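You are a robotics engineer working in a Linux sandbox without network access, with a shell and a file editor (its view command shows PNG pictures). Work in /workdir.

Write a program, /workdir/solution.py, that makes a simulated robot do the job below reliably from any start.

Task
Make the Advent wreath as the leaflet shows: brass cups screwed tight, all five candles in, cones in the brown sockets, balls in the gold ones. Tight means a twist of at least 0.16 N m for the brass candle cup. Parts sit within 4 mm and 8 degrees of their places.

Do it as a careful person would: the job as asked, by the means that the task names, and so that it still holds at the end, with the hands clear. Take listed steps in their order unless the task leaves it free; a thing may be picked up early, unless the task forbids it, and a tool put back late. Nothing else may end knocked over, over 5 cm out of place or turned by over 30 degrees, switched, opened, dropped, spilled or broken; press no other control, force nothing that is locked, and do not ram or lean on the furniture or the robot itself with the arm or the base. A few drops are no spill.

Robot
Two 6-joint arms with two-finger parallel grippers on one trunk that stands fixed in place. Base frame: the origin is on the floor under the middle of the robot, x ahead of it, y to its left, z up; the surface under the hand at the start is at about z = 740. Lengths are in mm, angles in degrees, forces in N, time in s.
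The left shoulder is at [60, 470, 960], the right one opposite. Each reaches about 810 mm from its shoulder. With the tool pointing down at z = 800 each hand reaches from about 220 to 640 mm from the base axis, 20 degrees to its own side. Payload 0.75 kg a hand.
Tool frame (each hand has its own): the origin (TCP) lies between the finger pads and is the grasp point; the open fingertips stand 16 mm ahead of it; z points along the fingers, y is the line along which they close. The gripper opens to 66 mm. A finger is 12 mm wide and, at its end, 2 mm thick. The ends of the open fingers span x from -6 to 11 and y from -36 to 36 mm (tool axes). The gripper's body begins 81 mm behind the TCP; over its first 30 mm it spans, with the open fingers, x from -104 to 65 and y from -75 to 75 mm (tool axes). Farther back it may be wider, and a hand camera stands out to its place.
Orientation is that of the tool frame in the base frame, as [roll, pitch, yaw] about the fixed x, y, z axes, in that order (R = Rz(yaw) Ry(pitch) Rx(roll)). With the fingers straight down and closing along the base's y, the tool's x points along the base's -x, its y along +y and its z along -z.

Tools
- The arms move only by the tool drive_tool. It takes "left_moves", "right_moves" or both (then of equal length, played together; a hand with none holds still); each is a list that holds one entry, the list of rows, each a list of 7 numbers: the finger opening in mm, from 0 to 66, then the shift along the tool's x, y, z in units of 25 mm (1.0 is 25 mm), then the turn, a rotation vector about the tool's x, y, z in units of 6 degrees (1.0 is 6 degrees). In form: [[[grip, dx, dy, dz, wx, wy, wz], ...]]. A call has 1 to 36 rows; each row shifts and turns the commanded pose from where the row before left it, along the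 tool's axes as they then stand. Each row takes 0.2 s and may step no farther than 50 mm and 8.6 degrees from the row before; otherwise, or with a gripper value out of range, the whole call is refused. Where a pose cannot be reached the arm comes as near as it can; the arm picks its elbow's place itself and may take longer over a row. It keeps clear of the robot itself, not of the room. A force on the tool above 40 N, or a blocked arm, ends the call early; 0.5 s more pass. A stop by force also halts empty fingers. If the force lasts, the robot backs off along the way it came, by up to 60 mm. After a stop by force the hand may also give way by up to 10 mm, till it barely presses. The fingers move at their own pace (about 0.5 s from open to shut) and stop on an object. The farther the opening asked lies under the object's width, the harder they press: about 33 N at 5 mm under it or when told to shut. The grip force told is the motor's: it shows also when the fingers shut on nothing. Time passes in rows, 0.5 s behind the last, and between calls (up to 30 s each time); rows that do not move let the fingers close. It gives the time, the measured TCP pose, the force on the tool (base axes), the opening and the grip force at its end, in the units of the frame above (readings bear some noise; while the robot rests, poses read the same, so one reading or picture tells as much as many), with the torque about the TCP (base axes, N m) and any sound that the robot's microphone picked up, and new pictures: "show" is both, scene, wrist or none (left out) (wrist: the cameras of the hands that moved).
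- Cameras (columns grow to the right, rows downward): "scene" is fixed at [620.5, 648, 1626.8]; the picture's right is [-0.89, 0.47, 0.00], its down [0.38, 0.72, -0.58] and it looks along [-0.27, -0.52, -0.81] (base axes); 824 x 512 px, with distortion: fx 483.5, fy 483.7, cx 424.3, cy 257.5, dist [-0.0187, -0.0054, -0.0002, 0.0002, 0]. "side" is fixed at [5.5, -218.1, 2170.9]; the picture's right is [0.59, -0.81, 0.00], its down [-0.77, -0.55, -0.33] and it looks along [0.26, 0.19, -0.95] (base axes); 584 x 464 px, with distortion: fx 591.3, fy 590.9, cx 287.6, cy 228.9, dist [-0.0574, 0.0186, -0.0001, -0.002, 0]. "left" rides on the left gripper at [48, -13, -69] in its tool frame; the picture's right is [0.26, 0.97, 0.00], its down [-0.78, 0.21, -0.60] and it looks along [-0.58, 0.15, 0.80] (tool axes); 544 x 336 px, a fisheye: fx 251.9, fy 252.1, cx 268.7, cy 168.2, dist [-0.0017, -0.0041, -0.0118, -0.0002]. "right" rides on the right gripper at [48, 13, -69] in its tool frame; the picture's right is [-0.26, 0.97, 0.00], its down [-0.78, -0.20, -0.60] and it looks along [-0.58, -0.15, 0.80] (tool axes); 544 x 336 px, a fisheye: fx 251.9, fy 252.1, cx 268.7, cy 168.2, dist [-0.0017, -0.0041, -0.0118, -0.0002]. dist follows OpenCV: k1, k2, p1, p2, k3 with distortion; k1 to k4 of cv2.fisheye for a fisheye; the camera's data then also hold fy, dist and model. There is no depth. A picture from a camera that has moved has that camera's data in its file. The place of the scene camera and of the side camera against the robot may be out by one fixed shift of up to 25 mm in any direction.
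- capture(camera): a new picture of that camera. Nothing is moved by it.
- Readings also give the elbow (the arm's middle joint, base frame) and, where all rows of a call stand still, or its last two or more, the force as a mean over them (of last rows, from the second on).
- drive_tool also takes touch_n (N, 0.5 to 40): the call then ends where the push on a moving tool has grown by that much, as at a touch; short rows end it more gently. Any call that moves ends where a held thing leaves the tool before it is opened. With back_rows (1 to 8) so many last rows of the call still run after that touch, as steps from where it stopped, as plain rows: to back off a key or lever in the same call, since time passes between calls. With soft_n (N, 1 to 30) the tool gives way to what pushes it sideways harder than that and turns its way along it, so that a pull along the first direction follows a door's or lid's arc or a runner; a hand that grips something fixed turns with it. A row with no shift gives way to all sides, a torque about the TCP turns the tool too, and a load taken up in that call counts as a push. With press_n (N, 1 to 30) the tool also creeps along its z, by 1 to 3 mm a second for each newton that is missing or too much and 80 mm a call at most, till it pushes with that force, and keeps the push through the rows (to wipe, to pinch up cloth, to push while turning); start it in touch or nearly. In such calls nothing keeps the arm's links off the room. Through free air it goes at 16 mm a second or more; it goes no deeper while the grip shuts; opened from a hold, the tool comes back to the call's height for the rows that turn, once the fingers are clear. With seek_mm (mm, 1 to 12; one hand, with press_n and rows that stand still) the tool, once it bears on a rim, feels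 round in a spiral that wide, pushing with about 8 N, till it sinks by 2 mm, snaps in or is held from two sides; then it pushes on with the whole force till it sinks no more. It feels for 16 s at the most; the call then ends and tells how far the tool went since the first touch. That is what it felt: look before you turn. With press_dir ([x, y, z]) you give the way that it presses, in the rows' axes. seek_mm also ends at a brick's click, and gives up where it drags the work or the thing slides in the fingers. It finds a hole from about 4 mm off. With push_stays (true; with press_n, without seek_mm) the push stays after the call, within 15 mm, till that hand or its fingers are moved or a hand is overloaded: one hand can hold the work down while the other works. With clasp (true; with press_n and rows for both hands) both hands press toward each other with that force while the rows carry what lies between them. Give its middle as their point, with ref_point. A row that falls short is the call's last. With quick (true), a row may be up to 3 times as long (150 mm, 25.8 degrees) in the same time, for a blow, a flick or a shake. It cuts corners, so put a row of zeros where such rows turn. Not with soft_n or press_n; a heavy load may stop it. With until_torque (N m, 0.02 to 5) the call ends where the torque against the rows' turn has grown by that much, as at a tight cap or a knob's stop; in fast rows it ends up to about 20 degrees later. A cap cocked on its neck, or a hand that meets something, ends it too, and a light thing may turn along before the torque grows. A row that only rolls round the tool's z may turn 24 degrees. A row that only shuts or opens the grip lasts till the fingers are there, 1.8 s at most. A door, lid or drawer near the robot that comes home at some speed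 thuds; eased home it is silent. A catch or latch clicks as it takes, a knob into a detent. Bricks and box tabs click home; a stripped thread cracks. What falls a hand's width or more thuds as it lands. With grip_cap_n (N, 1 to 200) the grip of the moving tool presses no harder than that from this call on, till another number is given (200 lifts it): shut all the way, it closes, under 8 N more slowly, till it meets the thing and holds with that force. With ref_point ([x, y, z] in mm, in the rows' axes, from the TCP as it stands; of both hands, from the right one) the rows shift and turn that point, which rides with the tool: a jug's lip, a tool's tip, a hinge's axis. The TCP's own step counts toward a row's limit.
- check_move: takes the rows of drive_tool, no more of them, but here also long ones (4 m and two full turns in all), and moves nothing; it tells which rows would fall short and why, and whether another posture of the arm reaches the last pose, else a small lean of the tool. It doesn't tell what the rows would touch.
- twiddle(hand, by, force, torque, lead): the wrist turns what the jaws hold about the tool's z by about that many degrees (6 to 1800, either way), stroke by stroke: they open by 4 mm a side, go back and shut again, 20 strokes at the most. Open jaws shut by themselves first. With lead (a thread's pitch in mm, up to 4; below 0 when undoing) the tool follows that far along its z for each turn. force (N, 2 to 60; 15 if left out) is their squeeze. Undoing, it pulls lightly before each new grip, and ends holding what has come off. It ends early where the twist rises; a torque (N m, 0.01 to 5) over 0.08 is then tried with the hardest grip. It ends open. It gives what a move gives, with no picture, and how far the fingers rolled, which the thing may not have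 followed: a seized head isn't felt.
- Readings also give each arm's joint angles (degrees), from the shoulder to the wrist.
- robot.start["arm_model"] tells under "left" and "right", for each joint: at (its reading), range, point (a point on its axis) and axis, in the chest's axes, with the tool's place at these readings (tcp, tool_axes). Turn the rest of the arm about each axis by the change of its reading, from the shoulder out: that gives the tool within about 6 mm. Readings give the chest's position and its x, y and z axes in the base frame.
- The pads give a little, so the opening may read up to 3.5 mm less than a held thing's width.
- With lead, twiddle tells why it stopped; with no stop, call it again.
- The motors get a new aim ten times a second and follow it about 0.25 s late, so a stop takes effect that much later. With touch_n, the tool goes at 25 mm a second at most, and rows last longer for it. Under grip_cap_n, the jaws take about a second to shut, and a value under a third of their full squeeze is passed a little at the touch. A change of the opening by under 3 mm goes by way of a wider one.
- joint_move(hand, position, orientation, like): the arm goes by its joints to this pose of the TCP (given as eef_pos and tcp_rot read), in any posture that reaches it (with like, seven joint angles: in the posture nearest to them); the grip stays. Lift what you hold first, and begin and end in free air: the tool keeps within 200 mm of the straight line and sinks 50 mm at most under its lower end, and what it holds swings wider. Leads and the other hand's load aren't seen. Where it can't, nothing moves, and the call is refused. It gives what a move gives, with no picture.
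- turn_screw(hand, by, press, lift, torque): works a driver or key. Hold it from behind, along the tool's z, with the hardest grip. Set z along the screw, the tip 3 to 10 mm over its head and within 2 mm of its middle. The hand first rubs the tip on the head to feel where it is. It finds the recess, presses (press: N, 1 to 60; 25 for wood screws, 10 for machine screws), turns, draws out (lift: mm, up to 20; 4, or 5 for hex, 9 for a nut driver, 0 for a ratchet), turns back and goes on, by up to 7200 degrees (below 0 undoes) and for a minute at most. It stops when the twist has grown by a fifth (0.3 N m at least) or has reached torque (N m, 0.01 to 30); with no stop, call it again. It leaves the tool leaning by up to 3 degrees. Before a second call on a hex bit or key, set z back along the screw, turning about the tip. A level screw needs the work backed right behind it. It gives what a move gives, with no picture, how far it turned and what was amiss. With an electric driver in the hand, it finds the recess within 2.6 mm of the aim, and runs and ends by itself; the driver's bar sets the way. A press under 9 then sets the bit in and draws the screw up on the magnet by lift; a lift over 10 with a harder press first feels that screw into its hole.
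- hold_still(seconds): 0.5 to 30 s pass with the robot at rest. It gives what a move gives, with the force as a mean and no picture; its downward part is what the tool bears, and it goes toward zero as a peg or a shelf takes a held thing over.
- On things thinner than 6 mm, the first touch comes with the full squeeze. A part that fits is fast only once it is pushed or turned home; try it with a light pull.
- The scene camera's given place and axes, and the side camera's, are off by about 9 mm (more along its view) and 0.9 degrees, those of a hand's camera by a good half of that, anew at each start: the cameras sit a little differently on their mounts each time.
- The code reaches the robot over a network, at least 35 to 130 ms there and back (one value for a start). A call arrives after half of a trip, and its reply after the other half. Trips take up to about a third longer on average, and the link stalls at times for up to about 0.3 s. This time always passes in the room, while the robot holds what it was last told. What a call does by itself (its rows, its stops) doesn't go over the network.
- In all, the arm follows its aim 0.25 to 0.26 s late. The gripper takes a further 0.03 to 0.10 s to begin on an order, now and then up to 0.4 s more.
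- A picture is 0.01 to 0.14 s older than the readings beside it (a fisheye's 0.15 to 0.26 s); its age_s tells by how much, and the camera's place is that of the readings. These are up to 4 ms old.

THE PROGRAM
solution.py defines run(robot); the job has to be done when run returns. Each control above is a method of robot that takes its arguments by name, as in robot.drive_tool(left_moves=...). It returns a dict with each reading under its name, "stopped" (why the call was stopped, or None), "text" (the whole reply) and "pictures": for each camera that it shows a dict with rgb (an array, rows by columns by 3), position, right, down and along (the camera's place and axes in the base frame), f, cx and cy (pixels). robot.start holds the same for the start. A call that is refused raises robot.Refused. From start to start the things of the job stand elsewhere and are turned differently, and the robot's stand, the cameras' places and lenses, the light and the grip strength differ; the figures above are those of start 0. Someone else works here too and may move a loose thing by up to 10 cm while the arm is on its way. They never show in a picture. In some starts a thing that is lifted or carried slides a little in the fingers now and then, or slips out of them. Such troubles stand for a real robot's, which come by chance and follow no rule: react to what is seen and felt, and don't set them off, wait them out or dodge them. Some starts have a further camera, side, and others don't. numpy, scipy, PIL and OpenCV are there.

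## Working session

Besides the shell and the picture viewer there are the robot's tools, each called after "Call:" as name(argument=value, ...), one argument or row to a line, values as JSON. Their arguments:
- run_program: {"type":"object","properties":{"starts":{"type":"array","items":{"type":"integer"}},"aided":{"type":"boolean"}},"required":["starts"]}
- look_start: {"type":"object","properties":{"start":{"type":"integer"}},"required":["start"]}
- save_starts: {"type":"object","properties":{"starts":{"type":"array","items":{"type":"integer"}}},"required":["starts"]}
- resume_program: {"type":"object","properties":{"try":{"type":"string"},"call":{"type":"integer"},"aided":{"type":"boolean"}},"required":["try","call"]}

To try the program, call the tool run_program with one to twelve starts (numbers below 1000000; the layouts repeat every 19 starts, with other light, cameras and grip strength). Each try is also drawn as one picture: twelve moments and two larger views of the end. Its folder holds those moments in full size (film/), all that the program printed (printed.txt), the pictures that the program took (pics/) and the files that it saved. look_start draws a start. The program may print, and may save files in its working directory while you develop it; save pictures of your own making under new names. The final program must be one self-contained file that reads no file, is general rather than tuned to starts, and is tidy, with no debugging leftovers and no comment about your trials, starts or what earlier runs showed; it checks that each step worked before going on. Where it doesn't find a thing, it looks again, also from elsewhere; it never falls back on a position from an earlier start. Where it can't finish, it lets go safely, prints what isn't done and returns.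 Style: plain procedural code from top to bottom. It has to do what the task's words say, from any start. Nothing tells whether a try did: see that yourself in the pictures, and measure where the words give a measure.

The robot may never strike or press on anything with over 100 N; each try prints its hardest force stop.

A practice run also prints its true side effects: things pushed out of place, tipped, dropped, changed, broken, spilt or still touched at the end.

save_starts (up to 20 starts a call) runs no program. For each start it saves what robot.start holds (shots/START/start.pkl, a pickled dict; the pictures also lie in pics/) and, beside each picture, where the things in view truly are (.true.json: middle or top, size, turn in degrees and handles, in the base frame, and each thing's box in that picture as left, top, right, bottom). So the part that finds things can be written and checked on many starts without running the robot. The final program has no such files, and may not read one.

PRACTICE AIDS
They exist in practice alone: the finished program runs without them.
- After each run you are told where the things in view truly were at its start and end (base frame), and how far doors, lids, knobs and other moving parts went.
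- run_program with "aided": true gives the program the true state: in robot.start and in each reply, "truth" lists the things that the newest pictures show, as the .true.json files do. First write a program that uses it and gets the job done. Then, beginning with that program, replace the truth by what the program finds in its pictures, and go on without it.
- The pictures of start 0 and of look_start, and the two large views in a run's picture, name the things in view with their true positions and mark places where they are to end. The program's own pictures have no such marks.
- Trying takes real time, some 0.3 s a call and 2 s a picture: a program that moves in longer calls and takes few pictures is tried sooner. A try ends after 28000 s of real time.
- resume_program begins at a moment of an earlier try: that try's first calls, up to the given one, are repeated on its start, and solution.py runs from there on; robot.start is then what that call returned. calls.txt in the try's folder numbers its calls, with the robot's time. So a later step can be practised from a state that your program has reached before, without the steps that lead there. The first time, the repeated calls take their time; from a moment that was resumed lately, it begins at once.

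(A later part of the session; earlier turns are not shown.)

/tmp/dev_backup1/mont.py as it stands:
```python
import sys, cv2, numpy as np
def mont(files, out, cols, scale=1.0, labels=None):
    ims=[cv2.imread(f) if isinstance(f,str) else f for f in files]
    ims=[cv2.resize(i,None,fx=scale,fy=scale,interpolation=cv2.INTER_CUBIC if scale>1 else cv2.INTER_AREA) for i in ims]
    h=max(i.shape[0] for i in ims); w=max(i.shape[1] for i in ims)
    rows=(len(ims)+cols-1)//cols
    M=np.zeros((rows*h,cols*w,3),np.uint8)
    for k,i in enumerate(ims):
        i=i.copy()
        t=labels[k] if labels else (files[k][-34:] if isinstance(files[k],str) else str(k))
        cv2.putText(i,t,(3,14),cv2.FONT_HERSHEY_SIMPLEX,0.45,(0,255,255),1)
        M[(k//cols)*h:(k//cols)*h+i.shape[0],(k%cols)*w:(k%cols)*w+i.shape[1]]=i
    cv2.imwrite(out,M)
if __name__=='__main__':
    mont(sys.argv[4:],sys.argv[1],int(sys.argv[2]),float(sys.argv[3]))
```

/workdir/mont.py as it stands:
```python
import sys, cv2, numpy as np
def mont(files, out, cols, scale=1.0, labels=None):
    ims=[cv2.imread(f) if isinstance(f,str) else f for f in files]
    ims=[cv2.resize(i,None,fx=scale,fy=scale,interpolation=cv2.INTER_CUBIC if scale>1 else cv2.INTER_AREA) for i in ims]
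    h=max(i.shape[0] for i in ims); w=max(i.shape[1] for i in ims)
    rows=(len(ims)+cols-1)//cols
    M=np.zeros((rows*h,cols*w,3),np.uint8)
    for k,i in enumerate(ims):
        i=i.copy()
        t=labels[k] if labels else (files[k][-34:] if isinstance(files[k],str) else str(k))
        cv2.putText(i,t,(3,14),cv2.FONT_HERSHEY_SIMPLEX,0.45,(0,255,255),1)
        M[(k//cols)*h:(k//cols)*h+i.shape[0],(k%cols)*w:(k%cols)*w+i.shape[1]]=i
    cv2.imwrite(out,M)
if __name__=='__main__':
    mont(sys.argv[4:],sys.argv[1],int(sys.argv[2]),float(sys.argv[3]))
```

```bash
cd /workdir/dev; python3 dv.py 014_start5 3 1.2 34r 34 35r 49r 62 55r; sed -n '/^c104 /,/^c113 /p' ../runs/014_start5/replies.txt | cut -c1-200; sed -n '/^c158 /,/^c162 /p;/^c196 /,/^c200 /p' ../runs/014_start5/replies.txt | cut -c1-200
```

```text
c104 t146.4 drive_tool left {'left_moves': 4} pos[611.6, 257.5, 792.2] F[-0.2, 0.9, -0.3] T[0.05, 0.03, 0.01] g33.8/26.9  
c105 t147.9 drive_tool left {'left_moves': 4} pos[610.9, 258.0, 833.3] F[-0.6, 0.9, -3.0] T[-0.03, -0.02, 0.0] g33.8/26.9  
c106 t148.8 drive_tool left {'left_moves': 2} pos[611.6, 258.2, 833.9] F[0.9, -0.2, -0.7] T[0.04, -0.04, 0.01] g33.8/26.8  
c108 t152.8 drive_tool left {'left_moves': 16} pos[280.4, -130.6, 857.4] F[-5.0, 9.2, -0.5] T[-0.02, -0.05, 0.01] g33.8/27.1  
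c109 t153.7 drive_tool left {'left_moves': 2} pos[280.7, -130.9, 857.2] F[1.9, -5.5, 0.7] T[0.04, 0.05, -0.03] g33.8/26.7  
c111 t155.1 drive_tool left {'left_moves': 3} pos[285.2, -128.1, 830.2] F[3.6, -9.1, -2.3] T[0.05, -0.01, 0.05] g33.8/27.1  
c112 t156.0 drive_tool left {'left_moves': 2} pos[285.0, -128.2, 830.2] F[-0.2, -0.8, 0.1] T[0.05, -0.02, -0.02] g33.8/27.1  
c114 t157.0 drive_tool left {'left_moves': 1} pos[285.3, -129.5, 830.7] F[0.0, -1.0, 0.4] T[0.1, 0.01, 0.01] g33.8/27.0  
c115 t158.2 drive_tool left {'left_moves': 3} pos[285.5, -129.8, 826.7] F[-2.3, 4.9, 2.4] T[-0.01, 0.07, -0.02] g33.8/26.9  
c116 t159.3 drive_tool left {'left_moves': 3} pos[285.7, -130.1, 826.7] F[-2.2, 6.8, 5.8] T[0.2, 0.09, -0.02] g33.8/26.4  
c117 t160.3 drive_tool left {'left_moves': 2} pos[285.3, -130.0, 830.6] F[3.2, -7.8, -1.8] T[-0.06, -0.01, 0.01] g33.8/27.0  
c118 t161.2 drive_tool left {'left_moves': 2} pos[285.3, -129.8, 830.6] F[1.0, -0.7, 0.4] T[0.05, -0.04, -0.01] g33.8/27.1  
c120 t162.6 drive_tool left {'left_moves': 3} pos[286.6, -130.7, 828.4] F[0.3, -1.5, 1.5] T[0.06, 0.05, -0.01] g33.8/26.9  
c121 t163.8 drive_tool left {'left_moves': 3} pos[285.8, -130.4, 826.8] F[-2.8, 6.0, 3.3] T[-0.1, -0.08, -0.02] g33.8/26.8  
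c122 t164.7 drive_tool left {'left_moves': 2} pos[285.7, -128.5, 830.7] F[2.2, -5.0, -2.6] T[-0.05, -0.02, -0.02] g33.8/27.2  
c123 t165.7 drive_tool left {'left_moves': 2} pos[285.5, -128.6, 830.7] F[-0.2, -0.7, -0.9] T[-0.09, -0.06, 0.0] g33.8/27.3  
c125 t167.0 drive_tool left {'left_moves': 3} pos[285.6, -128.7, 827.6] F[-0.6, 1.4, 2.0] T[0.08, 0.05, -0.01] g33.8/26.9  
c126 t168.2 drive_tool left {'left_moves': 3} pos[285.9, -129.2, 826.6] F[-0.3, 1.3, 2.7] T[0.09, 0.06, -0.02] g33.8/26.6  
c127 t169.1 drive_tool left {'left_moves': 2} pos[283.9, -126.0, 827.5] F[-0.3, -1.6, -3.1] T[-0.07, -0.01, -0.04] g33.8/26.2  
c128 t170.1 drive_tool left {'left_moves': 2} pos[284.0, -126.7, 829.2] F[0.3, 0.5, -0.5] T[0.01, -0.02, 0.06] g33.8/26.7  
c130 t171.1 drive_tool left {'left_moves': 1} pos[285.1, -130.0, 832.3] F[-3.3, 8.6, -0.6] T[-0.05, -0.01, 0.05] g33.8/27.0  
c131 t171.8 drive_tool left {'left_moves': 1} pos[286.7, -131.5, 833.4] F[1.2, -1.0, 0.1] T[0.06, 0.03, -0.01] g33.8/27.2  
c132 t172.6 drive_tool left {'left_moves': 1} pos[285.8, -131.0, 833.3] F[-1.9, 5.0, 1.0] T[-0.04, -0.05, 0.04] g33.8/27.2  
c133 t173.3 drive_tool left {'left_moves': 1} pos[286.4, -131.4, 833.4] F[-0.6, 1.2, 2.1] T[0.04, 0.06, 0.02] g33.8/27.0  
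c134 t174.5 drive_tool left {'left_moves': 3} pos[286.8, -131.3, 830.2] F[-1.3, 3.2, 1.8] T[0.07, 0.05, -0.06] g33.8/27.2  
c135 t175.6 drive_tool left {'left_moves': 3} pos[286.6, -131.1, 826.8] F[-2.6, 7.5, 2.3] T[-0.06, -0.08, 0.06] g33.8/27.3  
c136 t176.8 drive_tool left {'left_moves': 3} pos[286.7, -131.2, 826.8] F[-3.0, 6.9, 4.6] T[0.15, -0.01, 0.07] g33.8/26.6  
c137 t177.8 drive_tool left {'left_moves': 2} pos[285.4, -129.5, 828.2] F[0.9, -1.8, -3.1] T[-0.04, 0.0, -0.02] g33.8/27.0  
c138 t178.8 drive_tool left {'left_moves': 2} pos[285.0, -129.7, 829.7] F[-1.3, 2.9, -0.4] T[0.04, -0.02, 0.0] g33.8/26.8  
c140 t179.8 drive_tool left {'left_moves': 1} pos[286.2, -130.0, 830.2] F[-1.6, 4.2, -0.9] T[-0.04, 0.01, -0.02] g33.8/26.7  
c141 t180.9 drive_tool left {'left_moves': 3} pos[286.6, -130.7, 826.6] F[-1.7, 3.6, 3.1] T[0.05, 0.08, -0.04] g33.8/26.8  
c142 t182.1 drive_tool left {'left_moves': 3} pos[286.7, -131.3, 826.5] F[-2.5, 4.3, 5.0] T[0.17, 0.08, 0.0] g33.8/26.7  
c143 t183.2 drive_tool left {'left_moves': 2} pos[286.9, -130.0, 831.4] F[2.3, -4.8, -2.2] T[-0.08, -0.04, -0.03] g33.8/27.0  
c144 t184.1 drive_tool left {'left_moves': 2} pos[287.0, -130.5, 831.7] F[-0.5, -0.4, 0.0] T[0.11, -0.05, 0.03] g33.8/26.6  
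c146 t185.2 drive_tool left {'left_moves': 1} pos[285.5, -129.7, 835.1] F[-3.7, 8.8, 0.7] T[-0.06, 0.03, -0.03] g33.8/26.8  
c147 t185.9 drive_tool left {'left_moves': 1} pos[286.1, -132.1, 834.4] F[0.1, -1.3, 1.1] T[0.09, 0.0, -0.02] g33.8/27.1  
c148 t186.7 drive_tool left {'left_moves': 1} pos[284.6, -130.9, 831.8] F[-1.8, 4.0, 1.4] T[-0.04, -0.06, 0.0] g33.8/26.5  
c149 t187.5 drive_tool left {'left_moves': 1} pos[284.6, -128.3, 828.3] F[-4.2, 9.6, 0.0] T[-0.08, 0.02, 0.0] g33.8/27.0  
c150 t188.3 drive_tool left {'left_moves': 1} pos[283.6, -129.4, 829.0] F[0.7, -2.7, -1.7] T[-0.04, -0.03, 0.01] g33.8/27.1  
c151 t189.5 drive_tool left {'left_moves': 3} pos[284.8, -130.1, 824.3] F[-1.9, 4.5, 0.6] T[0.06, 0.02, 0.0] g33.8/26.7  
c152 t190.8 drive_tool left {'left_moves': 3} pos[285.1, -130.7, 820.0] F[-1.4, 3.4, 1.0] T[0.08, 0.04, -0.05] g33.8/27.0  
c153 t192.0 drive_tool left {'left_moves': 3} pos[285.4, -131.1, 817.7] F[-1.2, 2.8, 1.7] T[0.07, 0.05, 0.02] g33.8/27.4  
c154 t193.2 drive_tool left {'left_moves': 3} pos[285.3, -131.1, 814.3] F[-0.9, 3.3, 1.6] T[-0.02, -0.02, -0.02] g33.8/26.7  
c155 t194.3 drive_tool left {'left_moves': 3} pos[285.7, -131.5, 812.4] F[1.0, -0.7, 1.8] T[0.21, 0.03, -0.03] g33.8/26.7  
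c156 t195.3 drive_tool left {'left_moves': 2} pos[285.2, -130.9, 811.5] F[-1.9, 2.4, 0.1] T[0.05, -0.04, -0.01] g33.8/26.9  
c157 t196.2 drive_tool left {'left_moves': 1} pos[285.7, -132.0, 812.1] F[1.4, -4.7, -0.3] T[0.04, -0.04, -0.01] g56.0/0.1  
c158 t197.6 drive_tool left {'left_moves': 4} pos[282.2, -113.8, 861.5] F[2.8, -9.0, -1.5] T[-0.02, -0.04, 0.04] g56.0/0.1  
c159 t198.5 drive_tool left {'left_moves': 2} pos[282.3, -113.6, 861.4] F[0.1, -0.2, 0.0] T[0.04, 0.04, -0.01] g56.0/0.0  
c161 t204.5 drive_tool left {'left_moves': 24} pos[255.2, 397.9, 1032.0] F[2.9, -1.6, 1.8] T[-0.05, -0.05, -0.06] g56.0/0.1  
c162 t208.2 drive_tool right {'right_moves': 15} pos[280.3, -147.9, 858.3] F[0.6, 0.6, 1.5] T[-0.06, 0.01, -0.02] g60.0/0.0  
c163 t209.2 drive_tool right {'right_moves': 2} pos[279.8, -148.0, 857.5] F[0.0, 0.7, -0.5] T[-0.04, 0.02, -0.01] g60.0/0.1  
c165 t210.7 drive_tool right {'right_moves': 4} pos[290.5, -133.6, 809.1] F[-2.0, -2.6, 1.5] T[-0.05, 0.03, 0.03] g60.0/0.1  
c166 t211.6 drive_tool right {'right_moves': 2} pos[290.4, -133.5, 808.8] F[-0.5, 0.3, -0.8] T[0.06, -0.08, -0.02] g60.0/0.0  
c168 t212.7 drive_tool right {'right_moves': 1} pos[293.4, -130.9, 810.3] F[1.0, 1.6, -0.4] T[-0.04, 0.08, -0.03] g60.0/0.0  
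c169 t213.5 drive_tool right {'right_moves': 1} pos[292.7, -132.5, 807.0] F[-0.5, -2.0, 1.4] T[0.01, -0.05, -0.01] g60.0/0.0  
c170 t215.3 drive_tool right {'right_moves': 4} pos[292.3, -133.1, 806.5] F[-0.9, -1.0, 0.0] T[0.07, -0.07, 0.04] g33.8/26.8  
c171 t216.7 drive_tool right {'right_moves': 4} pos[290.3, -130.9, 849.7] F[-0.4, -0.5, -2.4] T[0.07, -0.03, -0.05] g33.8/27.6  
c172 t217.6 drive_tool right {'right_moves': 2} pos[290.8, -130.9, 850.1] F[0.0, -0.1, -0.6] T[0.05, -0.03, 0.01] g33.8/26.6  
c174 t219.6 drive_tool right {'right_moves': 6} pos[432.1, -231.0, 853.8] F[-4.5, -2.5, 0.4] T[-0.02, 0.01, -0.01] g33.8/27.5  
c175 t220.6 drive_tool right {'right_moves': 2} pos[432.7, -230.4, 854.0] F[2.1, 1.8, 0.5] T[-0.04, 0.08, 0.02] g33.8/27.2  
c177 t221.7 drive_tool right {'right_moves': 2} pos[432.5, -227.8, 834.8] F[0.4, -0.4, 1.8] T[0.01, 0.09, 0.06] g33.8/26.7  
c178 t222.7 drive_tool right {'right_moves': 2} pos[432.4, -227.9, 834.1] F[2.1, 0.6, -1.5] T[0.01, -0.07, 0.07] g33.8/27.0  
c180 t223.6 drive_tool right {'right_moves': 1} pos[433.8, -228.4, 829.4] F[-1.1, 0.1, 1.4] T[-0.02, 0.07, -0.03] g33.8/27.3  
c181 t224.4 drive_tool right {'right_moves': 1} pos[434.0, -228.2, 829.3] F[-0.4, 0.0, 0.0] T[0.03, -0.06, -0.01] g33.8/27.1  
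c182 t225.1 drive_tool right {'right_moves': 1} pos[433.7, -228.3, 829.2] F[-1.9, -1.0, -0.2] T[0.04, -0.05, -0.01] g33.8/27.3  
c183 t225.9 drive_tool right {'right_moves': 1} pos[433.8, -228.3, 829.3] F[-1.8, -1.7, -0.4] T[0.05, -0.05, -0.03] g33.8/26.6  
c184 t227.1 drive_tool right {'right_moves': 3} pos[434.5, -227.7, 823.7] F[-1.1, -0.4, 1.7] T[-0.02, 0.08, 0.01] g33.6/27.0  
c185 t228.4 drive_tool right {'right_moves': 3} pos[435.0, -228.3, 816.2] F[-1.4, -0.9, 1.0] T[-0.05, 0.02, -0.02] g33.6/26.9  
c186 t229.6 drive_tool right {'right_moves': 3} pos[434.8, -228.3, 809.0] F[-2.6, -0.9, 2.2] T[0.01, -0.06, -0.01] g33.6/26.7  
c187 t230.8 drive_tool right {'right_moves': 3} pos[436.3, -227.9, 808.0] F[-5.7, -3.8, 11.4] T[-0.12, 0.19, 0.01] g34.0/27.2  
c188 t231.7 drive_tool right {'right_moves': 2} pos[436.7, -227.7, 807.9] F[-6.5, -5.1, 13.5] T[-0.14, 0.17, 0.02] g33.7/26.6  
c189 t232.9 drive_tool right {'right_moves': 3} pos[438.2, -226.8, 807.4] F[-8.8, -5.1, 16.4] T[-0.08, 0.03, 0.01] g33.7/26.8  
c190 t233.8 drive_tool right {'right_moves': 2} pos[438.9, -226.0, 807.2] F[-1.3, 0.0, 3.4] T[0.07, 0.0, 0.0] g33.4/26.6  
c192 t235.0 drive_tool right {'right_moves': 2} pos[438.9, -226.0, 807.3] F[-3.0, -2.6, 2.3] T[0.03, -0.02, -0.02] g33.4/25.9  
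c193 t235.9 drive_tool right {'right_moves': 1} pos[438.9, -226.0, 807.3] F[-2.2, 0.1, 0.7] T[-0.03, 0.05, -0.02] g55.8/0.1  
c194 t237.3 drive_tool right {'right_moves': 4} pos[422.9, -238.0, 858.8] F[5.1, 2.3, -1.2] T[0.05, -0.06, 0.03] g55.8/0.2  
c195 t238.2 drive_tool right {'right_moves': 2} pos[422.6, -238.1, 858.8] F[-0.4, -0.5, 0.4] T[-0.05, 0.05, -0.03] g55.8/0.0  
c197 t242.2 drive_tool right {'right_moves': 14} pos[247.8, -393.2, 1032.8] F[2.8, 1.5, 1.1] T[0.02, -0.03, 0.07] g55.8/0.1  
c198 t246.6 drive_tool left {'left_moves': 19} pos[564.4, 155.3, 835.0] F[1.6, 0.3, 2.0] T[0.04, 0.03, 0.02] g59.9/0.1  ['heard: thud']
c199 t247.5 drive_tool left {'left_moves': 2} pos[563.5, 155.3, 833.8] F[-3.6, 1.5, 0.0] T[-0.08, -0.03, 0.01] g59.9/0.1  
c201 t248.8 drive_tool left {'left_moves': 2} pos[562.8, 155.6, 833.4] F[-1.7, 2.0, 0.3] T[-0.05, -0.01, 0.0] g65.6/0.0  
c202 t250.0 drive_tool left {'left_moves': 3} pos[562.4, 156.5, 900.7] F[-0.7, -0.4, -4.1] T[-0.05, -0.02, 0.03] g65.6/0.0  
c203 t250.8 joint_move left {'position': [566.5364389073508, 154.9704139727018, 917.3351520829893], 'like': [36.1, 30.1, 0.0, 87.0, -28.2, 27.2, 39.6], 'orientation': [-179.92417111810943, 41.90782910
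c204 t251.5 joint_move right {'position': [248.10962600791103, -393.9958862650796, 1035.0541785392502], 'like': [18.0, -30.0, 0.0, 123.6, 4.1, 86.7, 3.7], 'orientation': [175.92057731685233, 0.2232690
c205 t254.5 drive_tool left {'left_moves': 12} pos[284.0, 100.3, 1000.3] F[3.9, -5.0, 1.1] T[0.02, -0.03, -0.08] g65.6/0.1  
c206 t255.4 drive_tool left {'left_moves': 2} pos[283.7, 100.3, 1000.4] F[-0.1, 0.3, -0.7] T[0.06, 0.01, 0.02] g65.6/0.0  
c208 t257.1 drive_tool left {'left_moves': 5} pos[265.7, 241.9, 1001.1] F[2.6, -3.2, 0.2] T[0.04, -0.03, 0.03] g65.6/0.0  
c209 t258.0 drive_tool left {'left_moves': 2} pos[265.1, 242.1, 1001.0] F[-0.5, 0.0, -1.4] T[0.01, -0.04, 0.03] g65.6/0.0  
c211 t259.7 drive_tool left {'left_moves': 5} pos[423.4, 305.8, 998.7] F[-4.7, 2.1, -1.6] T[-0.01, 0.05, -0.05] g65.6/0.1  
c212 t260.6 drive_tool left {'left_moves': 2} pos[423.3, 306.1, 998.8] F[-0.5, -0.3, -0.6] T[0.04, -0.06, 0.01] g65.6/0.0  
c214 t262.3 drive_tool left {'left_moves': 5} pos[436.4, 486.4, 1002.7] F[5.2, 0.5, 0.6] T[-0.04, -0.02, 0.06] g65.6/0.0  
c215 t263.2 drive_tool left {'left_moves': 2} pos[436.0, 485.7, 1002.8] F[-2.0, 1.0, -1.7] T[0.05, -0.03, 0.02] g65.6/0.0  
c217 t264.9 drive_tool left {'left_moves': 5} pos[262.9, 496.6, 1001.5] F[3.5, -0.9, 0.8] T[0.07, -0.06, 0.08] g65.6/0.0  
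c218 t265.9 drive_tool left {'left_moves': 2} pos[261.2, 495.7, 1001.2] F[-0.3, -0.6, -1.2] T[0.02, -0.02, 0.0] g65.6/0.1  
c220 t268.9 drive_tool left {'left_moves': 12} pos[243.6, 413.8, 999.9] F[3.9, -1.3, 1.1] T[-0.02, 0.02, 0.07] g65.6/0.1  
c221 t269.9 drive_tool left {'left_moves': 2} pos[243.7, 414.0, 999.7] F[-0.5, 1.0, -0.4] T[-0.05, 0.01, -0.04] g65.6/0.1  
c223 t271.4 drive_tool left {'left_moves': 4} pos[254.3, 400.1, 1032.3] F[2.4, -1.2, 0.8] T[0.05, 0.02, -0.04] g65.6/0.1  
c224 t274.2 drive_tool right {'right_moves': 11} pos[279.3, -104.4, 1000.9] F[-0.1, -0.2, 1.3] T[-0.03, 0.05, -0.05] g65.6/0.0  
c225 t275.2 drive_tool right {'right_moves': 2} pos[279.5, -104.5, 1000.5] F[2.3, 1.9, 0.1] T[-0.03, 0.07, 0.05] g65.6/0.2  
c227 t276.8 drive_tool right {'right_moves': 5} pos[260.4, -241.4, 1002.4] F[3.2, 2.9, 0.9] T[-0.03, 0.02, -0.06] g65.6/0.0  
c228 t277.8 drive_tool right {'right_moves': 2} pos[259.9, -241.8, 1002.1] F[-1.1, -1.4, -0.5] T[-0.03, 0.03, 0.04] g65.6/0.2  
c230 t279.5 drive_tool right {'right_moves': 5} pos[419.9, -310.9, 998.8] F[-4.7, -2.0, -1.8] T[0.02, 0.1, 0.03] g65.6/0.0  
c231 t280.4 drive_tool right {'right_moves': 2} pos[418.8, -311.1, 998.7] F[-2.6, -0.3, -1.8] T[-0.01, -0.06, -0.01] g65.6/0.0  
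c233 t282.1 drive_tool right {'right_moves': 5} pos[429.8, -487.0, 1000.2] F[5.1, -0.7, 0.8] T[0.02, 0.07, -0.07] g65.6/0.1  
c234 t283.0 drive_tool right {'right_moves': 2} pos[430.7, -487.1, 1000.2] F[0.6, -0.2, -0.4] T[-0.01, 0.1, -0.04] g65.6/0.0  
c236 t284.7 drive_tool right {'right_moves': 5} pos[261.4, -488.6, 1001.7] F[2.7, -0.5, 0.8] T[-0.03, -0.07, -0.08] g65.6/0.0  
c237 t285.6 drive_tool right {'right_moves': 2} pos[260.8, -488.2, 1001.4] F[-1.0, 1.1, -0.5] T[-0.01, 0.01, -0.03] g65.6/0.0  
c239 t288.7 drive_tool right {'right_moves': 12} pos[236.2, -409.1, 1000.4] F[3.3, 1.1, 1.1] T[0.04, -0.05, -0.06] g65.6/0.0  
c240 t289.6 drive_tool right {'right_moves': 2} pos[236.1, -409.2, 1000.4] F[-1.0, -0.6, -1.0] T[-0.01, -0.07, -0.04] g65.6/0.2  
c242 t291.1 drive_tool right {'right_moves': 4} pos[246.7, -394.1, 1030.8] F[3.3, 0.8, 1.6] T[-0.05, 0.02, 0.05] g65.6/0.1  
c243 t315.1 drive_tool right {'right_moves': 25} pos[616.4, -491.6, 814.8] F[2.4, 0.8, 1.8] T[-0.04, 0.02, -0.01] g59.5/0.1  
c244 t316.0 drive_tool right {'right_moves': 2} pos[617.6, -491.9, 816.9] F[-3.2, 1.2, -0.7] T[0.01, 0.06, 0.05] g59.5/0.0  
c246 t316.9 joint_move left {'position': [254.62732687791976, 399.86415053379886, 1034.053127963007], 'like': [19.9, -30.1, 0.0, 123.7, -0.3, 85.1, -1.2], 'orientation': [179.76617151548635, 1.9115268
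c247 t317.9 drive_tool right {'right_moves': 2} pos[619.7, -491.6, 822.2] F[-11.7, 0.9, -0.1] T[-0.01, -0.04, -0.04] g65.6/0.0  
c248 t319.0 drive_tool right {'right_moves': 3} pos[608.5, -491.7, 891.8] F[10.6, -0.2, -0.3] T[0.03, -0.05, 0.06] g65.6/0.0  
c249 t319.8 joint_move right {'position': [611.9668667505813, -491.50783080637297, 907.1239613399921], 'like': [-3.6, 57.4, 0.0, 29.6, 3.9, 103.3, 1.5], 'orientation': [176.28130768367845, -8.31777333
c250 t324.4 drive_tool right {'right_moves': 20} pos[325.7, -35.4, 996.0] F[3.4, 3.9, 0.3] T[0.05, -0.03, 0.02] g65.6/0.1  
c251 t325.4 drive_tool right {'right_moves': 2} pos[325.3, -35.0, 999.3] F[-5.2, -8.6, -2.7] T[0.03, -0.06, 0.01] g65.6/0.0  
< truncated lines 119-756 >
...5, 0.02] g55.4/0.0  
c1028 t1093.7 drive_tool left {'left_moves': 4} pos[372.3, 34.9, 861.6] F[3.9, -4.9, -1.4] T[-0.04, -0.04, 0.0] g55.4/0.1  
c1029 t1094.7 drive_tool left {'left_moves': 2} pos[372.1, 35.2, 861.8] F[0.6, -0.3, -0.6] T[0.04, 0.03, -0.04] g55.4/0.0  
c1031 t1097.6 drive_tool left {'left_moves': 1} pos[367.3, 36.9, 862.5] F[3.7, -5.3, -2.2] T[0.06, 0.03, -0.02] g59.4/0.1  
c1032 t1098.6 drive_tool left {'left_moves': 2} pos[367.4, 36.5, 862.7] F[1.9, -4.0, -0.6] T[0.07, 0.02, 0.0] g59.4/0.2  
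c1034 t1100.1 drive_tool left {'left_moves': 4} pos[380.9, 21.0, 816.0] F[-3.9, 4.2, 0.4] T[0.09, 0.04, 0.02] g59.4/0.1  
c1035 t1101.0 drive_tool left {'left_moves': 2} pos[381.0, 20.8, 816.0] F[-0.3, 0.6, -0.9] T[-0.03, 0.01, -0.03] g59.4/0.0  
c1037 t1102.0 drive_tool left {'left_moves': 1} pos[380.4, 20.2, 812.0] F[-2.6, 2.3, 1.3] T[0.06, 0.02, 0.0] g59.4/0.0  
c1038 t1103.3 drive_tool left {'left_moves': 4} pos[379.7, 20.3, 810.9] F[-1.6, 1.4, -0.8] T[-0.04, -0.07, 0.03] g35.3/26.8  
c1039 t1104.7 drive_tool left {'left_moves': 4} pos[380.0, 20.5, 854.6] F[-0.5, 0.9, -4.2] T[0.01, -0.09, -0.07] g35.3/26.5  
c1040 t1105.7 drive_tool left {'left_moves': 2} pos[379.8, 20.5, 854.7] F[-1.2, 0.4, -1.1] T[0.03, -0.02, 0.0] g35.3/26.5  
c1042 t1107.8 drive_tool left {'left_moves': 6} pos[276.2, -122.3, 861.6] F[-1.3, 4.6, 0.6] T[0.06, 0.01, 0.0] g35.3/26.7  
c1043 t1108.8 drive_tool left {'left_moves': 2} pos[276.1, -122.8, 861.8] F[2.4, -5.4, -0.8] T[0.07, -0.03, -0.01] g35.3/27.2  
c1045 t1110.2 drive_tool left {'left_moves': 3} pos[279.6, -120.4, 839.9] F[0.3, -1.4, 2.1] T[0.1, -0.01, 0.05] g35.3/26.5  
c1046 t1111.1 drive_tool left {'left_moves': 2} pos[279.2, -120.1, 839.6] F[-0.7, 3.9, -0.5] T[-0.02, -0.05, 0.04] g35.3/26.7  
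c1048 t1112.3 drive_tool left {'left_moves': 2} pos[279.4, -120.2, 833.1] F[-1.2, 5.9, 0.6] T[-0.02, 0.03, 0.02] g35.3/26.3  
c1049 t1113.4 drive_tool left {'left_moves': 3} pos[279.4, -120.7, 829.1] F[-1.5, 4.3, 1.7] T[0.06, 0.08, 0.03] g35.2/26.6  
c1050 t1114.6 drive_tool left {'left_moves': 3} pos[280.3, -122.3, 828.9] F[0.5, -0.1, 1.6] T[0.07, 0.09, 0.05] g35.2/26.8  
c1051 t1115.5 drive_tool left {'left_moves': 2} pos[278.9, -119.2, 831.4] F[1.7, -4.1, -2.1] T[-0.07, 0.01, -0.04] g35.2/26.9  
c1052 t1116.5 drive_tool left {'left_moves': 2} pos[278.6, -118.4, 831.3] F[-1.2, 3.5, -1.5] T[-0.02, -0.03, 0.01] g35.2/26.2  
c1054 t1117.5 drive_tool left {'left_moves': 1} pos[278.5, -121.1, 832.4] F[-0.2, -0.2, -0.5] T[0.05, 0.0, 0.07] g35.2/27.1  
c1055 t1118.2 drive_tool left {'left_moves': 1} pos[278.5, -121.3, 832.5] F[-1.1, 1.8, -1.1] T[0.02, -0.02, 0.07] g35.2/26.4  
c1056 t1119.0 drive_tool left {'left_moves': 1} pos[279.0, -119.9, 832.3] F[-1.3, 4.3, -1.8] T[-0.06, 0.01, -0.02] g35.2/25.8  
c1057 t1119.7 drive_tool left {'left_moves': 1} pos[279.3, -120.5, 832.7] F[0.5, -0.3, -0.9] T[0.03, 0.0, 0.01] g35.2/26.5  
c1058 t1120.9 drive_tool left {'left_moves': 3} pos[279.0, -121.5, 829.8] F[-1.0, 4.1, 1.1] T[0.08, 0.02, 0.0] g35.2/26.4  
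c1059 t1122.0 drive_tool left {'left_moves': 3} pos[279.4, -121.7, 826.5] F[-2.3, 3.7, 0.9] T[0.07, 0.04, 0.03] g35.2/26.3  
c1060 t1123.2 drive_tool left {'left_moves': 3} pos[279.5, -122.6, 824.5] F[-1.2, 2.9, 2.2] T[0.07, -0.02, 0.03] g35.2/26.7  
c1061 t1124.4 drive_tool left {'left_moves': 3} pos[279.7, -122.7, 822.8] F[-1.0, 2.3, 1.1] T[0.08, 0.02, 0.05] g35.2/26.8  
c1062 t1125.3 drive_tool left {'left_moves': 2} pos[279.2, -120.3, 831.9] F[2.2, -3.7, -3.1] T[-0.06, -0.06, 0.02] g35.3/25.8  
c1063 t1126.3 drive_tool left {'left_moves': 2} pos[278.8, -119.6, 831.2] F[0.3, -1.1, -1.4] T[-0.01, -0.06, 0.03] g35.3/25.6  
c1065 t1127.3 drive_tool left {'left_moves': 1} pos[279.4, -121.1, 831.9] F[2.2, -6.3, -1.3] T[0.06, 0.02, 0.0] g35.3/26.2  
c1066 t1128.1 drive_tool left {'left_moves': 1} pos[279.4, -121.1, 831.9] F[2.7, -6.3, -0.9] T[0.05, 0.03, 0.03] g35.3/26.0  
c1067 t1128.8 drive_tool left {'left_moves': 1} pos[279.4, -121.0, 831.9] F[3.1, -6.9, -0.6] T[0.06, 0.0, 0.04] g35.3/26.1  
c1068 t1129.6 drive_tool left {'left_moves': 1} pos[279.1, -120.3, 830.2] F[3.5, -7.8, -0.7] T[0.09, -0.02, 0.06] g35.3/26.3  
c1069 t1130.8 drive_tool left {'left_moves': 3} pos[279.7, -120.3, 826.9] F[-1.9, 3.2, 2.0] T[0.03, 0.07, 0.0] g35.3/26.2  
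c1070 t1131.9 drive_tool left {'left_moves': 3} pos[280.0, -121.6, 825.3] F[-0.2, -0.3, 3.0] T[0.17, 0.01, 0.05] g35.3/26.5  
c1071 t1132.9 drive_tool left {'left_moves': 2} pos[279.2, -120.1, 832.5] F[2.9, -5.8, -1.6] T[-0.07, 0.01, 0.02] g35.3/26.1  
c1072 t1133.8 drive_tool left {'left_moves': 2} pos[279.5, -120.9, 832.6] F[0.0, -1.1, -0.5] T[-0.01, -0.02, 0.02] g35.0/26.1  
c1074 t1134.8 drive_tool left {'left_moves': 1} pos[280.2, -122.1, 833.4] F[0.5, -2.1, -0.7] T[0.06, 0.04, 0.06] g35.0/25.6  
c1075 t1135.5 drive_tool left {'left_moves': 1} pos[279.6, -121.5, 832.0] F[0.8, -2.2, -0.8] T[-0.06, -0.05, 0.01] g35.0/26.1  
c1076 t1136.7 drive_tool left {'left_moves': 3} pos[280.4, -122.9, 829.6] F[-1.1, 2.3, 1.4] T[0.02, 0.06, 0.06] g35.0/26.3  
c1077 t1137.9 drive_tool left {'left_moves': 3} pos[280.5, -123.0, 828.4] F[-0.1, -2.5, 1.6] T[0.09, -0.05, -0.04] g35.0/26.0  
c1078 t1138.9 drive_tool left {'left_moves': 2} pos[278.5, -120.5, 831.2] F[1.7, -4.3, -2.2] T[0.06, 0.01, 0.05] g35.0/26.1  
c1079 t1139.9 drive_tool left {'left_moves': 2} pos[279.2, -120.2, 831.4] F[0.0, -1.5, -0.3] T[0.1, 0.0, -0.05] g35.0/26.2  
c1081 t1140.9 drive_tool left {'left_moves': 1} pos[280.1, -119.8, 831.6] F[0.5, 1.1, -0.8] T[0.03, 0.04, -0.03] g35.0/26.0  
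c1082 t1141.7 drive_tool left {'left_moves': 1} pos[280.2, -119.9, 831.8] F[-0.9, 1.2, -0.6] T[0.03, 0.08, 0.01] g35.0/26.3  
c1083 t1142.4 drive_tool left {'left_moves': 1} pos[280.2, -120.0, 831.9] F[-0.8, 1.5, -0.1] T[0.0, 0.04, -0.02] g35.0/25.4  
c1084 t1143.2 drive_tool left {'left_moves': 1} pos[280.2, -120.1, 832.0] F[-0.9, 1.9, -0.9] T[0.0, 0.01, -0.02] g35.0/26.1  
c1085 t1144.3 drive_tool left {'left_moves': 3} pos[280.2, -121.4, 828.7] F[-1.8, 1.5, 1.7] T[0.05, 0.06, 0.03] g35.0/26.2  
c1086 t1145.5 drive_tool left {'left_moves': 3} pos[281.4, -122.5, 828.1] F[0.5, -1.0, 2.0] T[0.0, 0.07, -0.01] g35.0/25.9  
c1087 t1146.4 drive_tool left {'left_moves': 2} pos[279.5, -118.3, 829.5] F[-0.9, 1.0, -1.7] T[-0.1, -0.04, 0.0] g35.0/26.3  
c1088 t1147.4 drive_tool left {'left_moves': 2} pos[279.8, -119.1, 831.2] F[2.2, -4.8, 0.0] T[0.06, 0.0, 0.04] g35.0/25.9  
c1090 t1148.5 drive_tool left {'left_moves': 1} pos[279.3, -120.7, 831.7] F[0.4, 0.2, -0.9] T[-0.02, 0.0, -0.08] g35.0/26.4  
c1091 t1149.6 drive_tool left {'left_moves': 3} pos[279.3, -121.8, 829.6] F[-1.0, 3.5, 0.6] T[0.08, 0.0, 0.02] g35.0/26.1  
c1092 t1150.8 drive_tool left {'left_moves': 3} pos[279.8, -122.2, 827.2] F[-0.4, 3.1, 1.2] T[0.08, 0.0, 0.01] g35.0/26.4  
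c1093 t1151.9 drive_tool left {'left_moves': 3} pos[279.7, -122.4, 826.1] F[-1.3, 4.8, 3.7] T[0.14, 0.01, 0.0] g35.0/26.0  
c1094 t1152.9 drive_tool left {'left_moves': 2} pos[278.6, -119.6, 829.1] F[0.0, -1.7, -3.2] T[-0.04, -0.01, -0.04] g35.0/25.4  
c1095 t1154.1 drive_tool left {'left_moves': 3} pos[279.5, -119.9, 857.1] F[2.9, -10.6, -0.8] T[0.03, 0.08, 0.03] g35.0/26.2  
c1096 t1155.0 drive_tool left {'left_moves': 2} pos[279.2, -118.7, 857.4] F[-1.9, 5.6, -1.1] T[-0.01, -0.01, 0.03] g35.0/25.8  
c1098 t1156.4 drive_tool left {'left_moves': 3} pos[279.3, -120.7, 840.8] F[0.0, -2.3, 1.9] T[0.05, 0.04, 0.09] g35.0/26.1  
c1099 t1157.4 drive_tool left {'left_moves': 2} pos[279.0, -120.4, 840.6] F[-0.5, -1.1, -1.0] T[-0.04, -0.08, 0.02] g35.0/25.9  
c1101 t1158.5 drive_tool left {'left_moves': 2} pos[280.1, -121.1, 836.3] F[-1.6, 2.7, 0.6] T[0.03, 0.07, -0.03] g35.0/26.0  
c1102 t1159.3 drive_tool left {'left_moves': 1} pos[279.7, -121.8, 836.0] F[0.7, -2.0, 0.5] T[0.1, -0.02, 0.0] g35.0/25.8  
c1103 t1160.0 drive_tool left {'left_moves': 1} pos[279.7, -121.7, 835.8] F[-0.1, -2.4, 2.0] T[0.1, -0.01, 0.02] g35.0/26.0  
c1104 t1160.8 drive_tool left {'left_moves': 1} pos[279.7, -121.5, 835.5] F[0.0, -1.8, 1.2] T[0.06, 0.0, 0.04] g34.7/25.5  
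c1105 t1162.0 drive_tool left {'left_moves': 3} pos[278.8, -121.1, 833.6] F[-2.0, 3.3, 1.6] T[0.03, -0.02, 0.02] g34.7/26.3  
c1106 t1162.8 drive_tool left {'left_moves': 1} pos[278.3, -118.3, 832.7] F[-2.1, 5.0, -1.5] T[0.03, 0.04, 0.02] g34.7/25.9  
c1107 t1163.8 drive_tool left {'left_moves': 2} pos[278.3, -118.3, 832.8] F[-1.3, 4.1, -1.3] T[-0.06, -0.04, -0.02] g34.7/25.6  
c1109 t1164.7 drive_tool left {'left_moves': 1} pos[279.4, -118.0, 833.1] F[-2.2, 4.9, -1.5] T[0.05, 0.08, -0.02] g34.7/25.9  
c1110 t1165.5 drive_tool left {'left_moves': 1} pos[279.5, -118.2, 833.3] F[-1.6, 2.8, -0.7] T[0.08, 0.07, -0.02] g34.7/25.7  
c1111 t1166.7 drive_tool left {'left_moves': 3} pos[279.5, -119.0, 829.9] F[-1.7, 4.2, 1.2] T[0.07, 0.0, 0.03] g34.7/25.8  
c1112 t1167.9 drive_tool left {'left_moves': 3} pos[279.6, -119.6, 826.9] F[-0.7, 2.7, 1.2] T[0.08, -0.01, 0.03] g34.7/25.6  
c1113 t1169.0 drive_tool left {'left_moves': 3} pos[280.2, -120.7, 825.6] F[1.1, -0.9, 2.2] T[0.06, -0.01, 0.03] g34.7/25.5  
c1114 t1170.0 drive_tool left {'left_moves': 2} pos[279.6, -119.4, 833.8] F[3.0, -6.9, -2.1] T[-0.06, -0.02, 0.05] g34.7/26.0  
c1115 t1170.9 drive_tool left {'left_moves': 2} pos[279.8, -120.3, 834.1] F[2.4, -7.8, -0.2] T[0.08, 0.01, 0.04] g34.7/25.5  
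c1117 t1171.9 drive_tool left {'left_moves': 1} pos[278.1, -120.0, 833.7] F[1.3, -1.4, 0.6] T[0.07, -0.03, -0.07] g34.7/25.6  
c1118 t1173.0 drive_tool left {'left_moves': 3} pos[278.9, -119.8, 831.0] F[-1.8, 3.7, 1.4] T[0.02, 0.07, 0.01] g34.7/25.5  
c1119 t1174.2 drive_tool left {'left_moves': 3} pos[278.9, -120.7, 828.3] F[-1.4, 4.0, 1.3] T[0.09, 0.01, 0.01] g34.7/26.2  
c1120 t1175.4 drive_tool left {'left_moves': 3} pos[279.0, -121.4, 825.8] F[-1.1, 4.2, 1.7] T[0.07, -0.02, 0.05] g34.7/25.9  
c1121 t1176.5 drive_tool left {'left_moves': 3} pos[279.3, -121.0, 825.2] F[0.3, 2.0, 1.7] T[0.14, -0.01, 0.03] g34.7/25.7  
c1122 t1177.5 drive_tool left {'left_moves': 2} pos[278.3, -119.1, 832.6] F[2.4, -5.4, -1.7] T[-0.05, 0.03, 0.03] g34.7/25.5  
c1123 t1178.4 drive_tool left {'left_moves': 2} pos[278.1, -119.0, 833.4] F[1.0, -2.2, -1.1] T[-0.04, -0.06, -0.01] g34.7/25.7  
c1125 t1179.4 drive_tool left {'left_moves': 1} pos[279.9, -120.2, 834.3] F[0.0, 1.2, -1.4] T[0.03, 0.05, 0.03] g34.7/25.6  
c1126 t1180.2 drive_tool left {'left_moves': 1} pos[281.7, -122.3, 835.0] F[0.9, 0.3, 1.8] T[-0.04, 0.01, 0.0] g34.7/25.4  
c1127 t1180.9 drive_tool left {'left_moves': 1} pos[280.9, -122.5, 834.8] F[-0.3, -1.2, 1.7] T[-0.03, -0.02, 0.01] g34.7/26.1  
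c1128 t1181.7 drive_tool left {'left_moves': 1} pos[281.0, -122.1, 834.4] F[0.0, -0.1, 1.1] T[-0.1, 0.01, 0.05] g34.7/25.4  
c1129 t1182.8 drive_tool left {'left_moves': 3} pos[281.2, -121.8, 832.1] F[0.3, 1.0, 1.4] T[0.03, 0.07, 0.0] g34.7/25.8  
c1130 t1184.0 drive_tool left {'left_moves': 3} pos[281.5, -123.8, 832.1] F[0.3, -1.7, 1.8] T[0.07, 0.05, 0.05] g34.7/26.0  
c1131 t1184.7 drive_tool left {'left_moves': 1} pos[280.3, -120.2, 832.6] F[2.6, -7.6, -2.5] T[0.04, -0.04, -0.03] g34.7/25.1  
c1132 t1185.7 drive_tool left {'left_moves': 2} pos[280.2, -120.4, 833.5] F[0.2, -0.3, -1.2] T[-0.07, -0.04, 0.0] g34.7/26.1  
c1134 t1186.7 drive_tool left {'left_moves': 1} pos[280.2, -122.8, 834.3] F[2.3, -6.5, -0.7] T[0.08, -0.03, -0.07] g34.7/25.6  
c1135 t1187.4 drive_tool left {'left_moves': 1} pos[279.6, -122.3, 833.7] F[1.3, -3.8, 1.4] T[0.06, 0.02, 0.04] g34.7/25.3  
c1136 t1188.2 drive_tool left {'left_moves': 1} pos[278.3, -120.3, 832.2] F[0.6, -2.3, -1.3] T[0.04, -0.03, 0.05] g34.7/25.9  
c1137 t1188.9 drive_tool left {'left_moves': 1} pos[279.5, -120.2, 832.3] F[-0.8, 0.7, 0.7] T[0.06, 0.03, 0.01] g34.7/24.9  
c1138 t1190.1 drive_tool left {'left_moves': 3} pos[279.0, -121.6, 829.1] F[-2.1, 5.1, 2.3] T[0.06, 0.0, 0.02] g34.7/25.7  
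c1139 t1191.2 drive_tool left {'left_moves': 3} pos[279.4, -121.7, 826.6] F[-1.9, 5.0, 2.4] T[0.05, 0.07, -0.01] g34.7/25.3  
c1140 t1192.4 drive_tool left {'left_moves': 3} pos[279.6, -121.9, 826.5] F[-2.6, 6.0, 4.6] T[0.16, 0.12, 0.02] g34.6/25.8  
c1141 t1193.3 drive_tool left {'left_moves': 2} pos[278.5, -119.8, 829.9] F[1.2, -3.5, -2.7] T[-0.05, -0.03, 0.0] g34.6/25.5  
c1142 t1194.3 drive_tool left {'left_moves': 2} pos[278.6, -120.3, 828.8] F[2.7, -7.7, -0.8] T[0.05, 0.0, 0.01] g34.6/25.2  
c1144 t1195.2 drive_tool left {'left_moves': 1} pos[278.4, -116.2, 827.8] F[0.7, -1.8, -2.8] T[-0.05, -0.01, -0.02] g34.6/25.9  
c1145 t1196.1 drive_tool left {'left_moves': 1} pos[278.0, -118.0, 830.7] F[2.5, -5.8, -2.1] T[0.04, -0.05, 0.02] g34.6/25.6  
c1146 t1196.9 drive_tool left {'left_moves': 1} pos[278.4, -118.5, 831.1] F[3.7, -8.4, -1.8] T[0.05, 0.03, 0.01] g34.6/26.2  
c1147 t1197.6 drive_tool left {'left_moves': 1} pos[278.8, -117.5, 831.2] F[1.5, -1.3, -0.9] T[0.01, 0.02, -0.03] g34.6/25.8  
c1148 t1198.8 drive_tool left {'left_moves': 3} pos[278.7, -119.1, 829.8] F[-0.8, 2.3, 1.5] T[0.05, -0.03, 0.06] g34.6/26.0  
c1149 t1199.5 drive_tool left {'left_moves': 1} pos[277.8, -116.6, 830.3] F[0.2, -2.7, -3.3] T[0.0, -0.03, 0.03] g34.6/25.2  
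c1150 t1200.7 drive_tool left {'left_moves': 3} pos[277.4, -115.8, 848.0] F[-0.5, 0.0, -3.3] T[-0.05, -0.01, 0.02] g34.6/25.4  
c1151 t1202.5 drive_tool left {'left_moves': 6} pos[385.9, 21.4, 857.4] F[4.4, -6.2, -1.0] T[0.06, 0.0, 0.01] g34.6/25.8  
c1152 t1204.2 drive_tool left {'left_moves': 6} pos[386.8, 15.0, 827.2] F[0.0, -0.2, 10.5] T[0.12, 0.04, 0.05] g34.6/25.2  
c1153 t1205.2 drive_tool left {'left_moves': 2} pos[386.9, 14.8, 827.5] F[0.9, -0.9, 1.5] T[-0.05, -0.07, 0.0] g34.3/24.2  
c1154 t1206.1 drive_tool left {'left_moves': 1} pos[386.4, 15.4, 827.2] F[0.3, -0.6, -0.9] T[-0.03, -0.09, 0.01] g56.5/0.0  
c1155 t1207.5 drive_tool left {'left_moves': 4} pos[375.7, 33.4, 876.6] F[3.9, -5.1, -1.6] T[0.02, -0.09, -0.02] g56.5/0.0  
c1156 t1208.3 joint_move left {'position': [378.93684364536904, 29.465830132727845, 889.7106520348138], 'like': [54.0, 27.9, 0.0, 89.3, 0.7, 39.4, -2.1], 'orientation': [179.76959318859767, 24.9771993
c1157 t1212.4 drive_tool left {'left_moves': 18} pos[255.1, 399.2, 1032.0] F[2.7, -1.0, 1.5] T[-0.03, -0.03, -0.02] g56.5/0.0  
c1158 t1213.2 joint_move right {'position': [246.71716923598157, -395.5470700494112, 1035.5029835761616], 'like': [17.4, -30.5, 0.0, 123.8, 4.4, 86.8, 3.0], 'orientation': [175.5248648090375, 0.500431
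c158 t197.6 drive_tool left {'left_moves': 4} pos[282.2, -113.8, 861.5] F[2.8, -9.0, -1.5] T[-0.02, -0.04, 0.04] g56.0/0.1  
c159 t198.5 drive_tool left {'left_moves': 2} pos[282.3, -113.6, 861.4] F[0.1, -0.2, 0.0] T[0.04, 0.04, -0.01] g56.0/0.0  
c161 t204.5 drive_tool left {'left_moves': 24} pos[255.2, 397.9, 1032.0] F[2.9, -1.6, 1.8] T[-0.05, -0.05, -0.06] g56.0/0.1  
c162 t208.2 drive_tool right {'right_moves': 15} pos[280.3, -147.9, 858.3] F[0.6, 0.6, 1.5] T[-0.06, 0.01, -0.02] g60.0/0.0  
```

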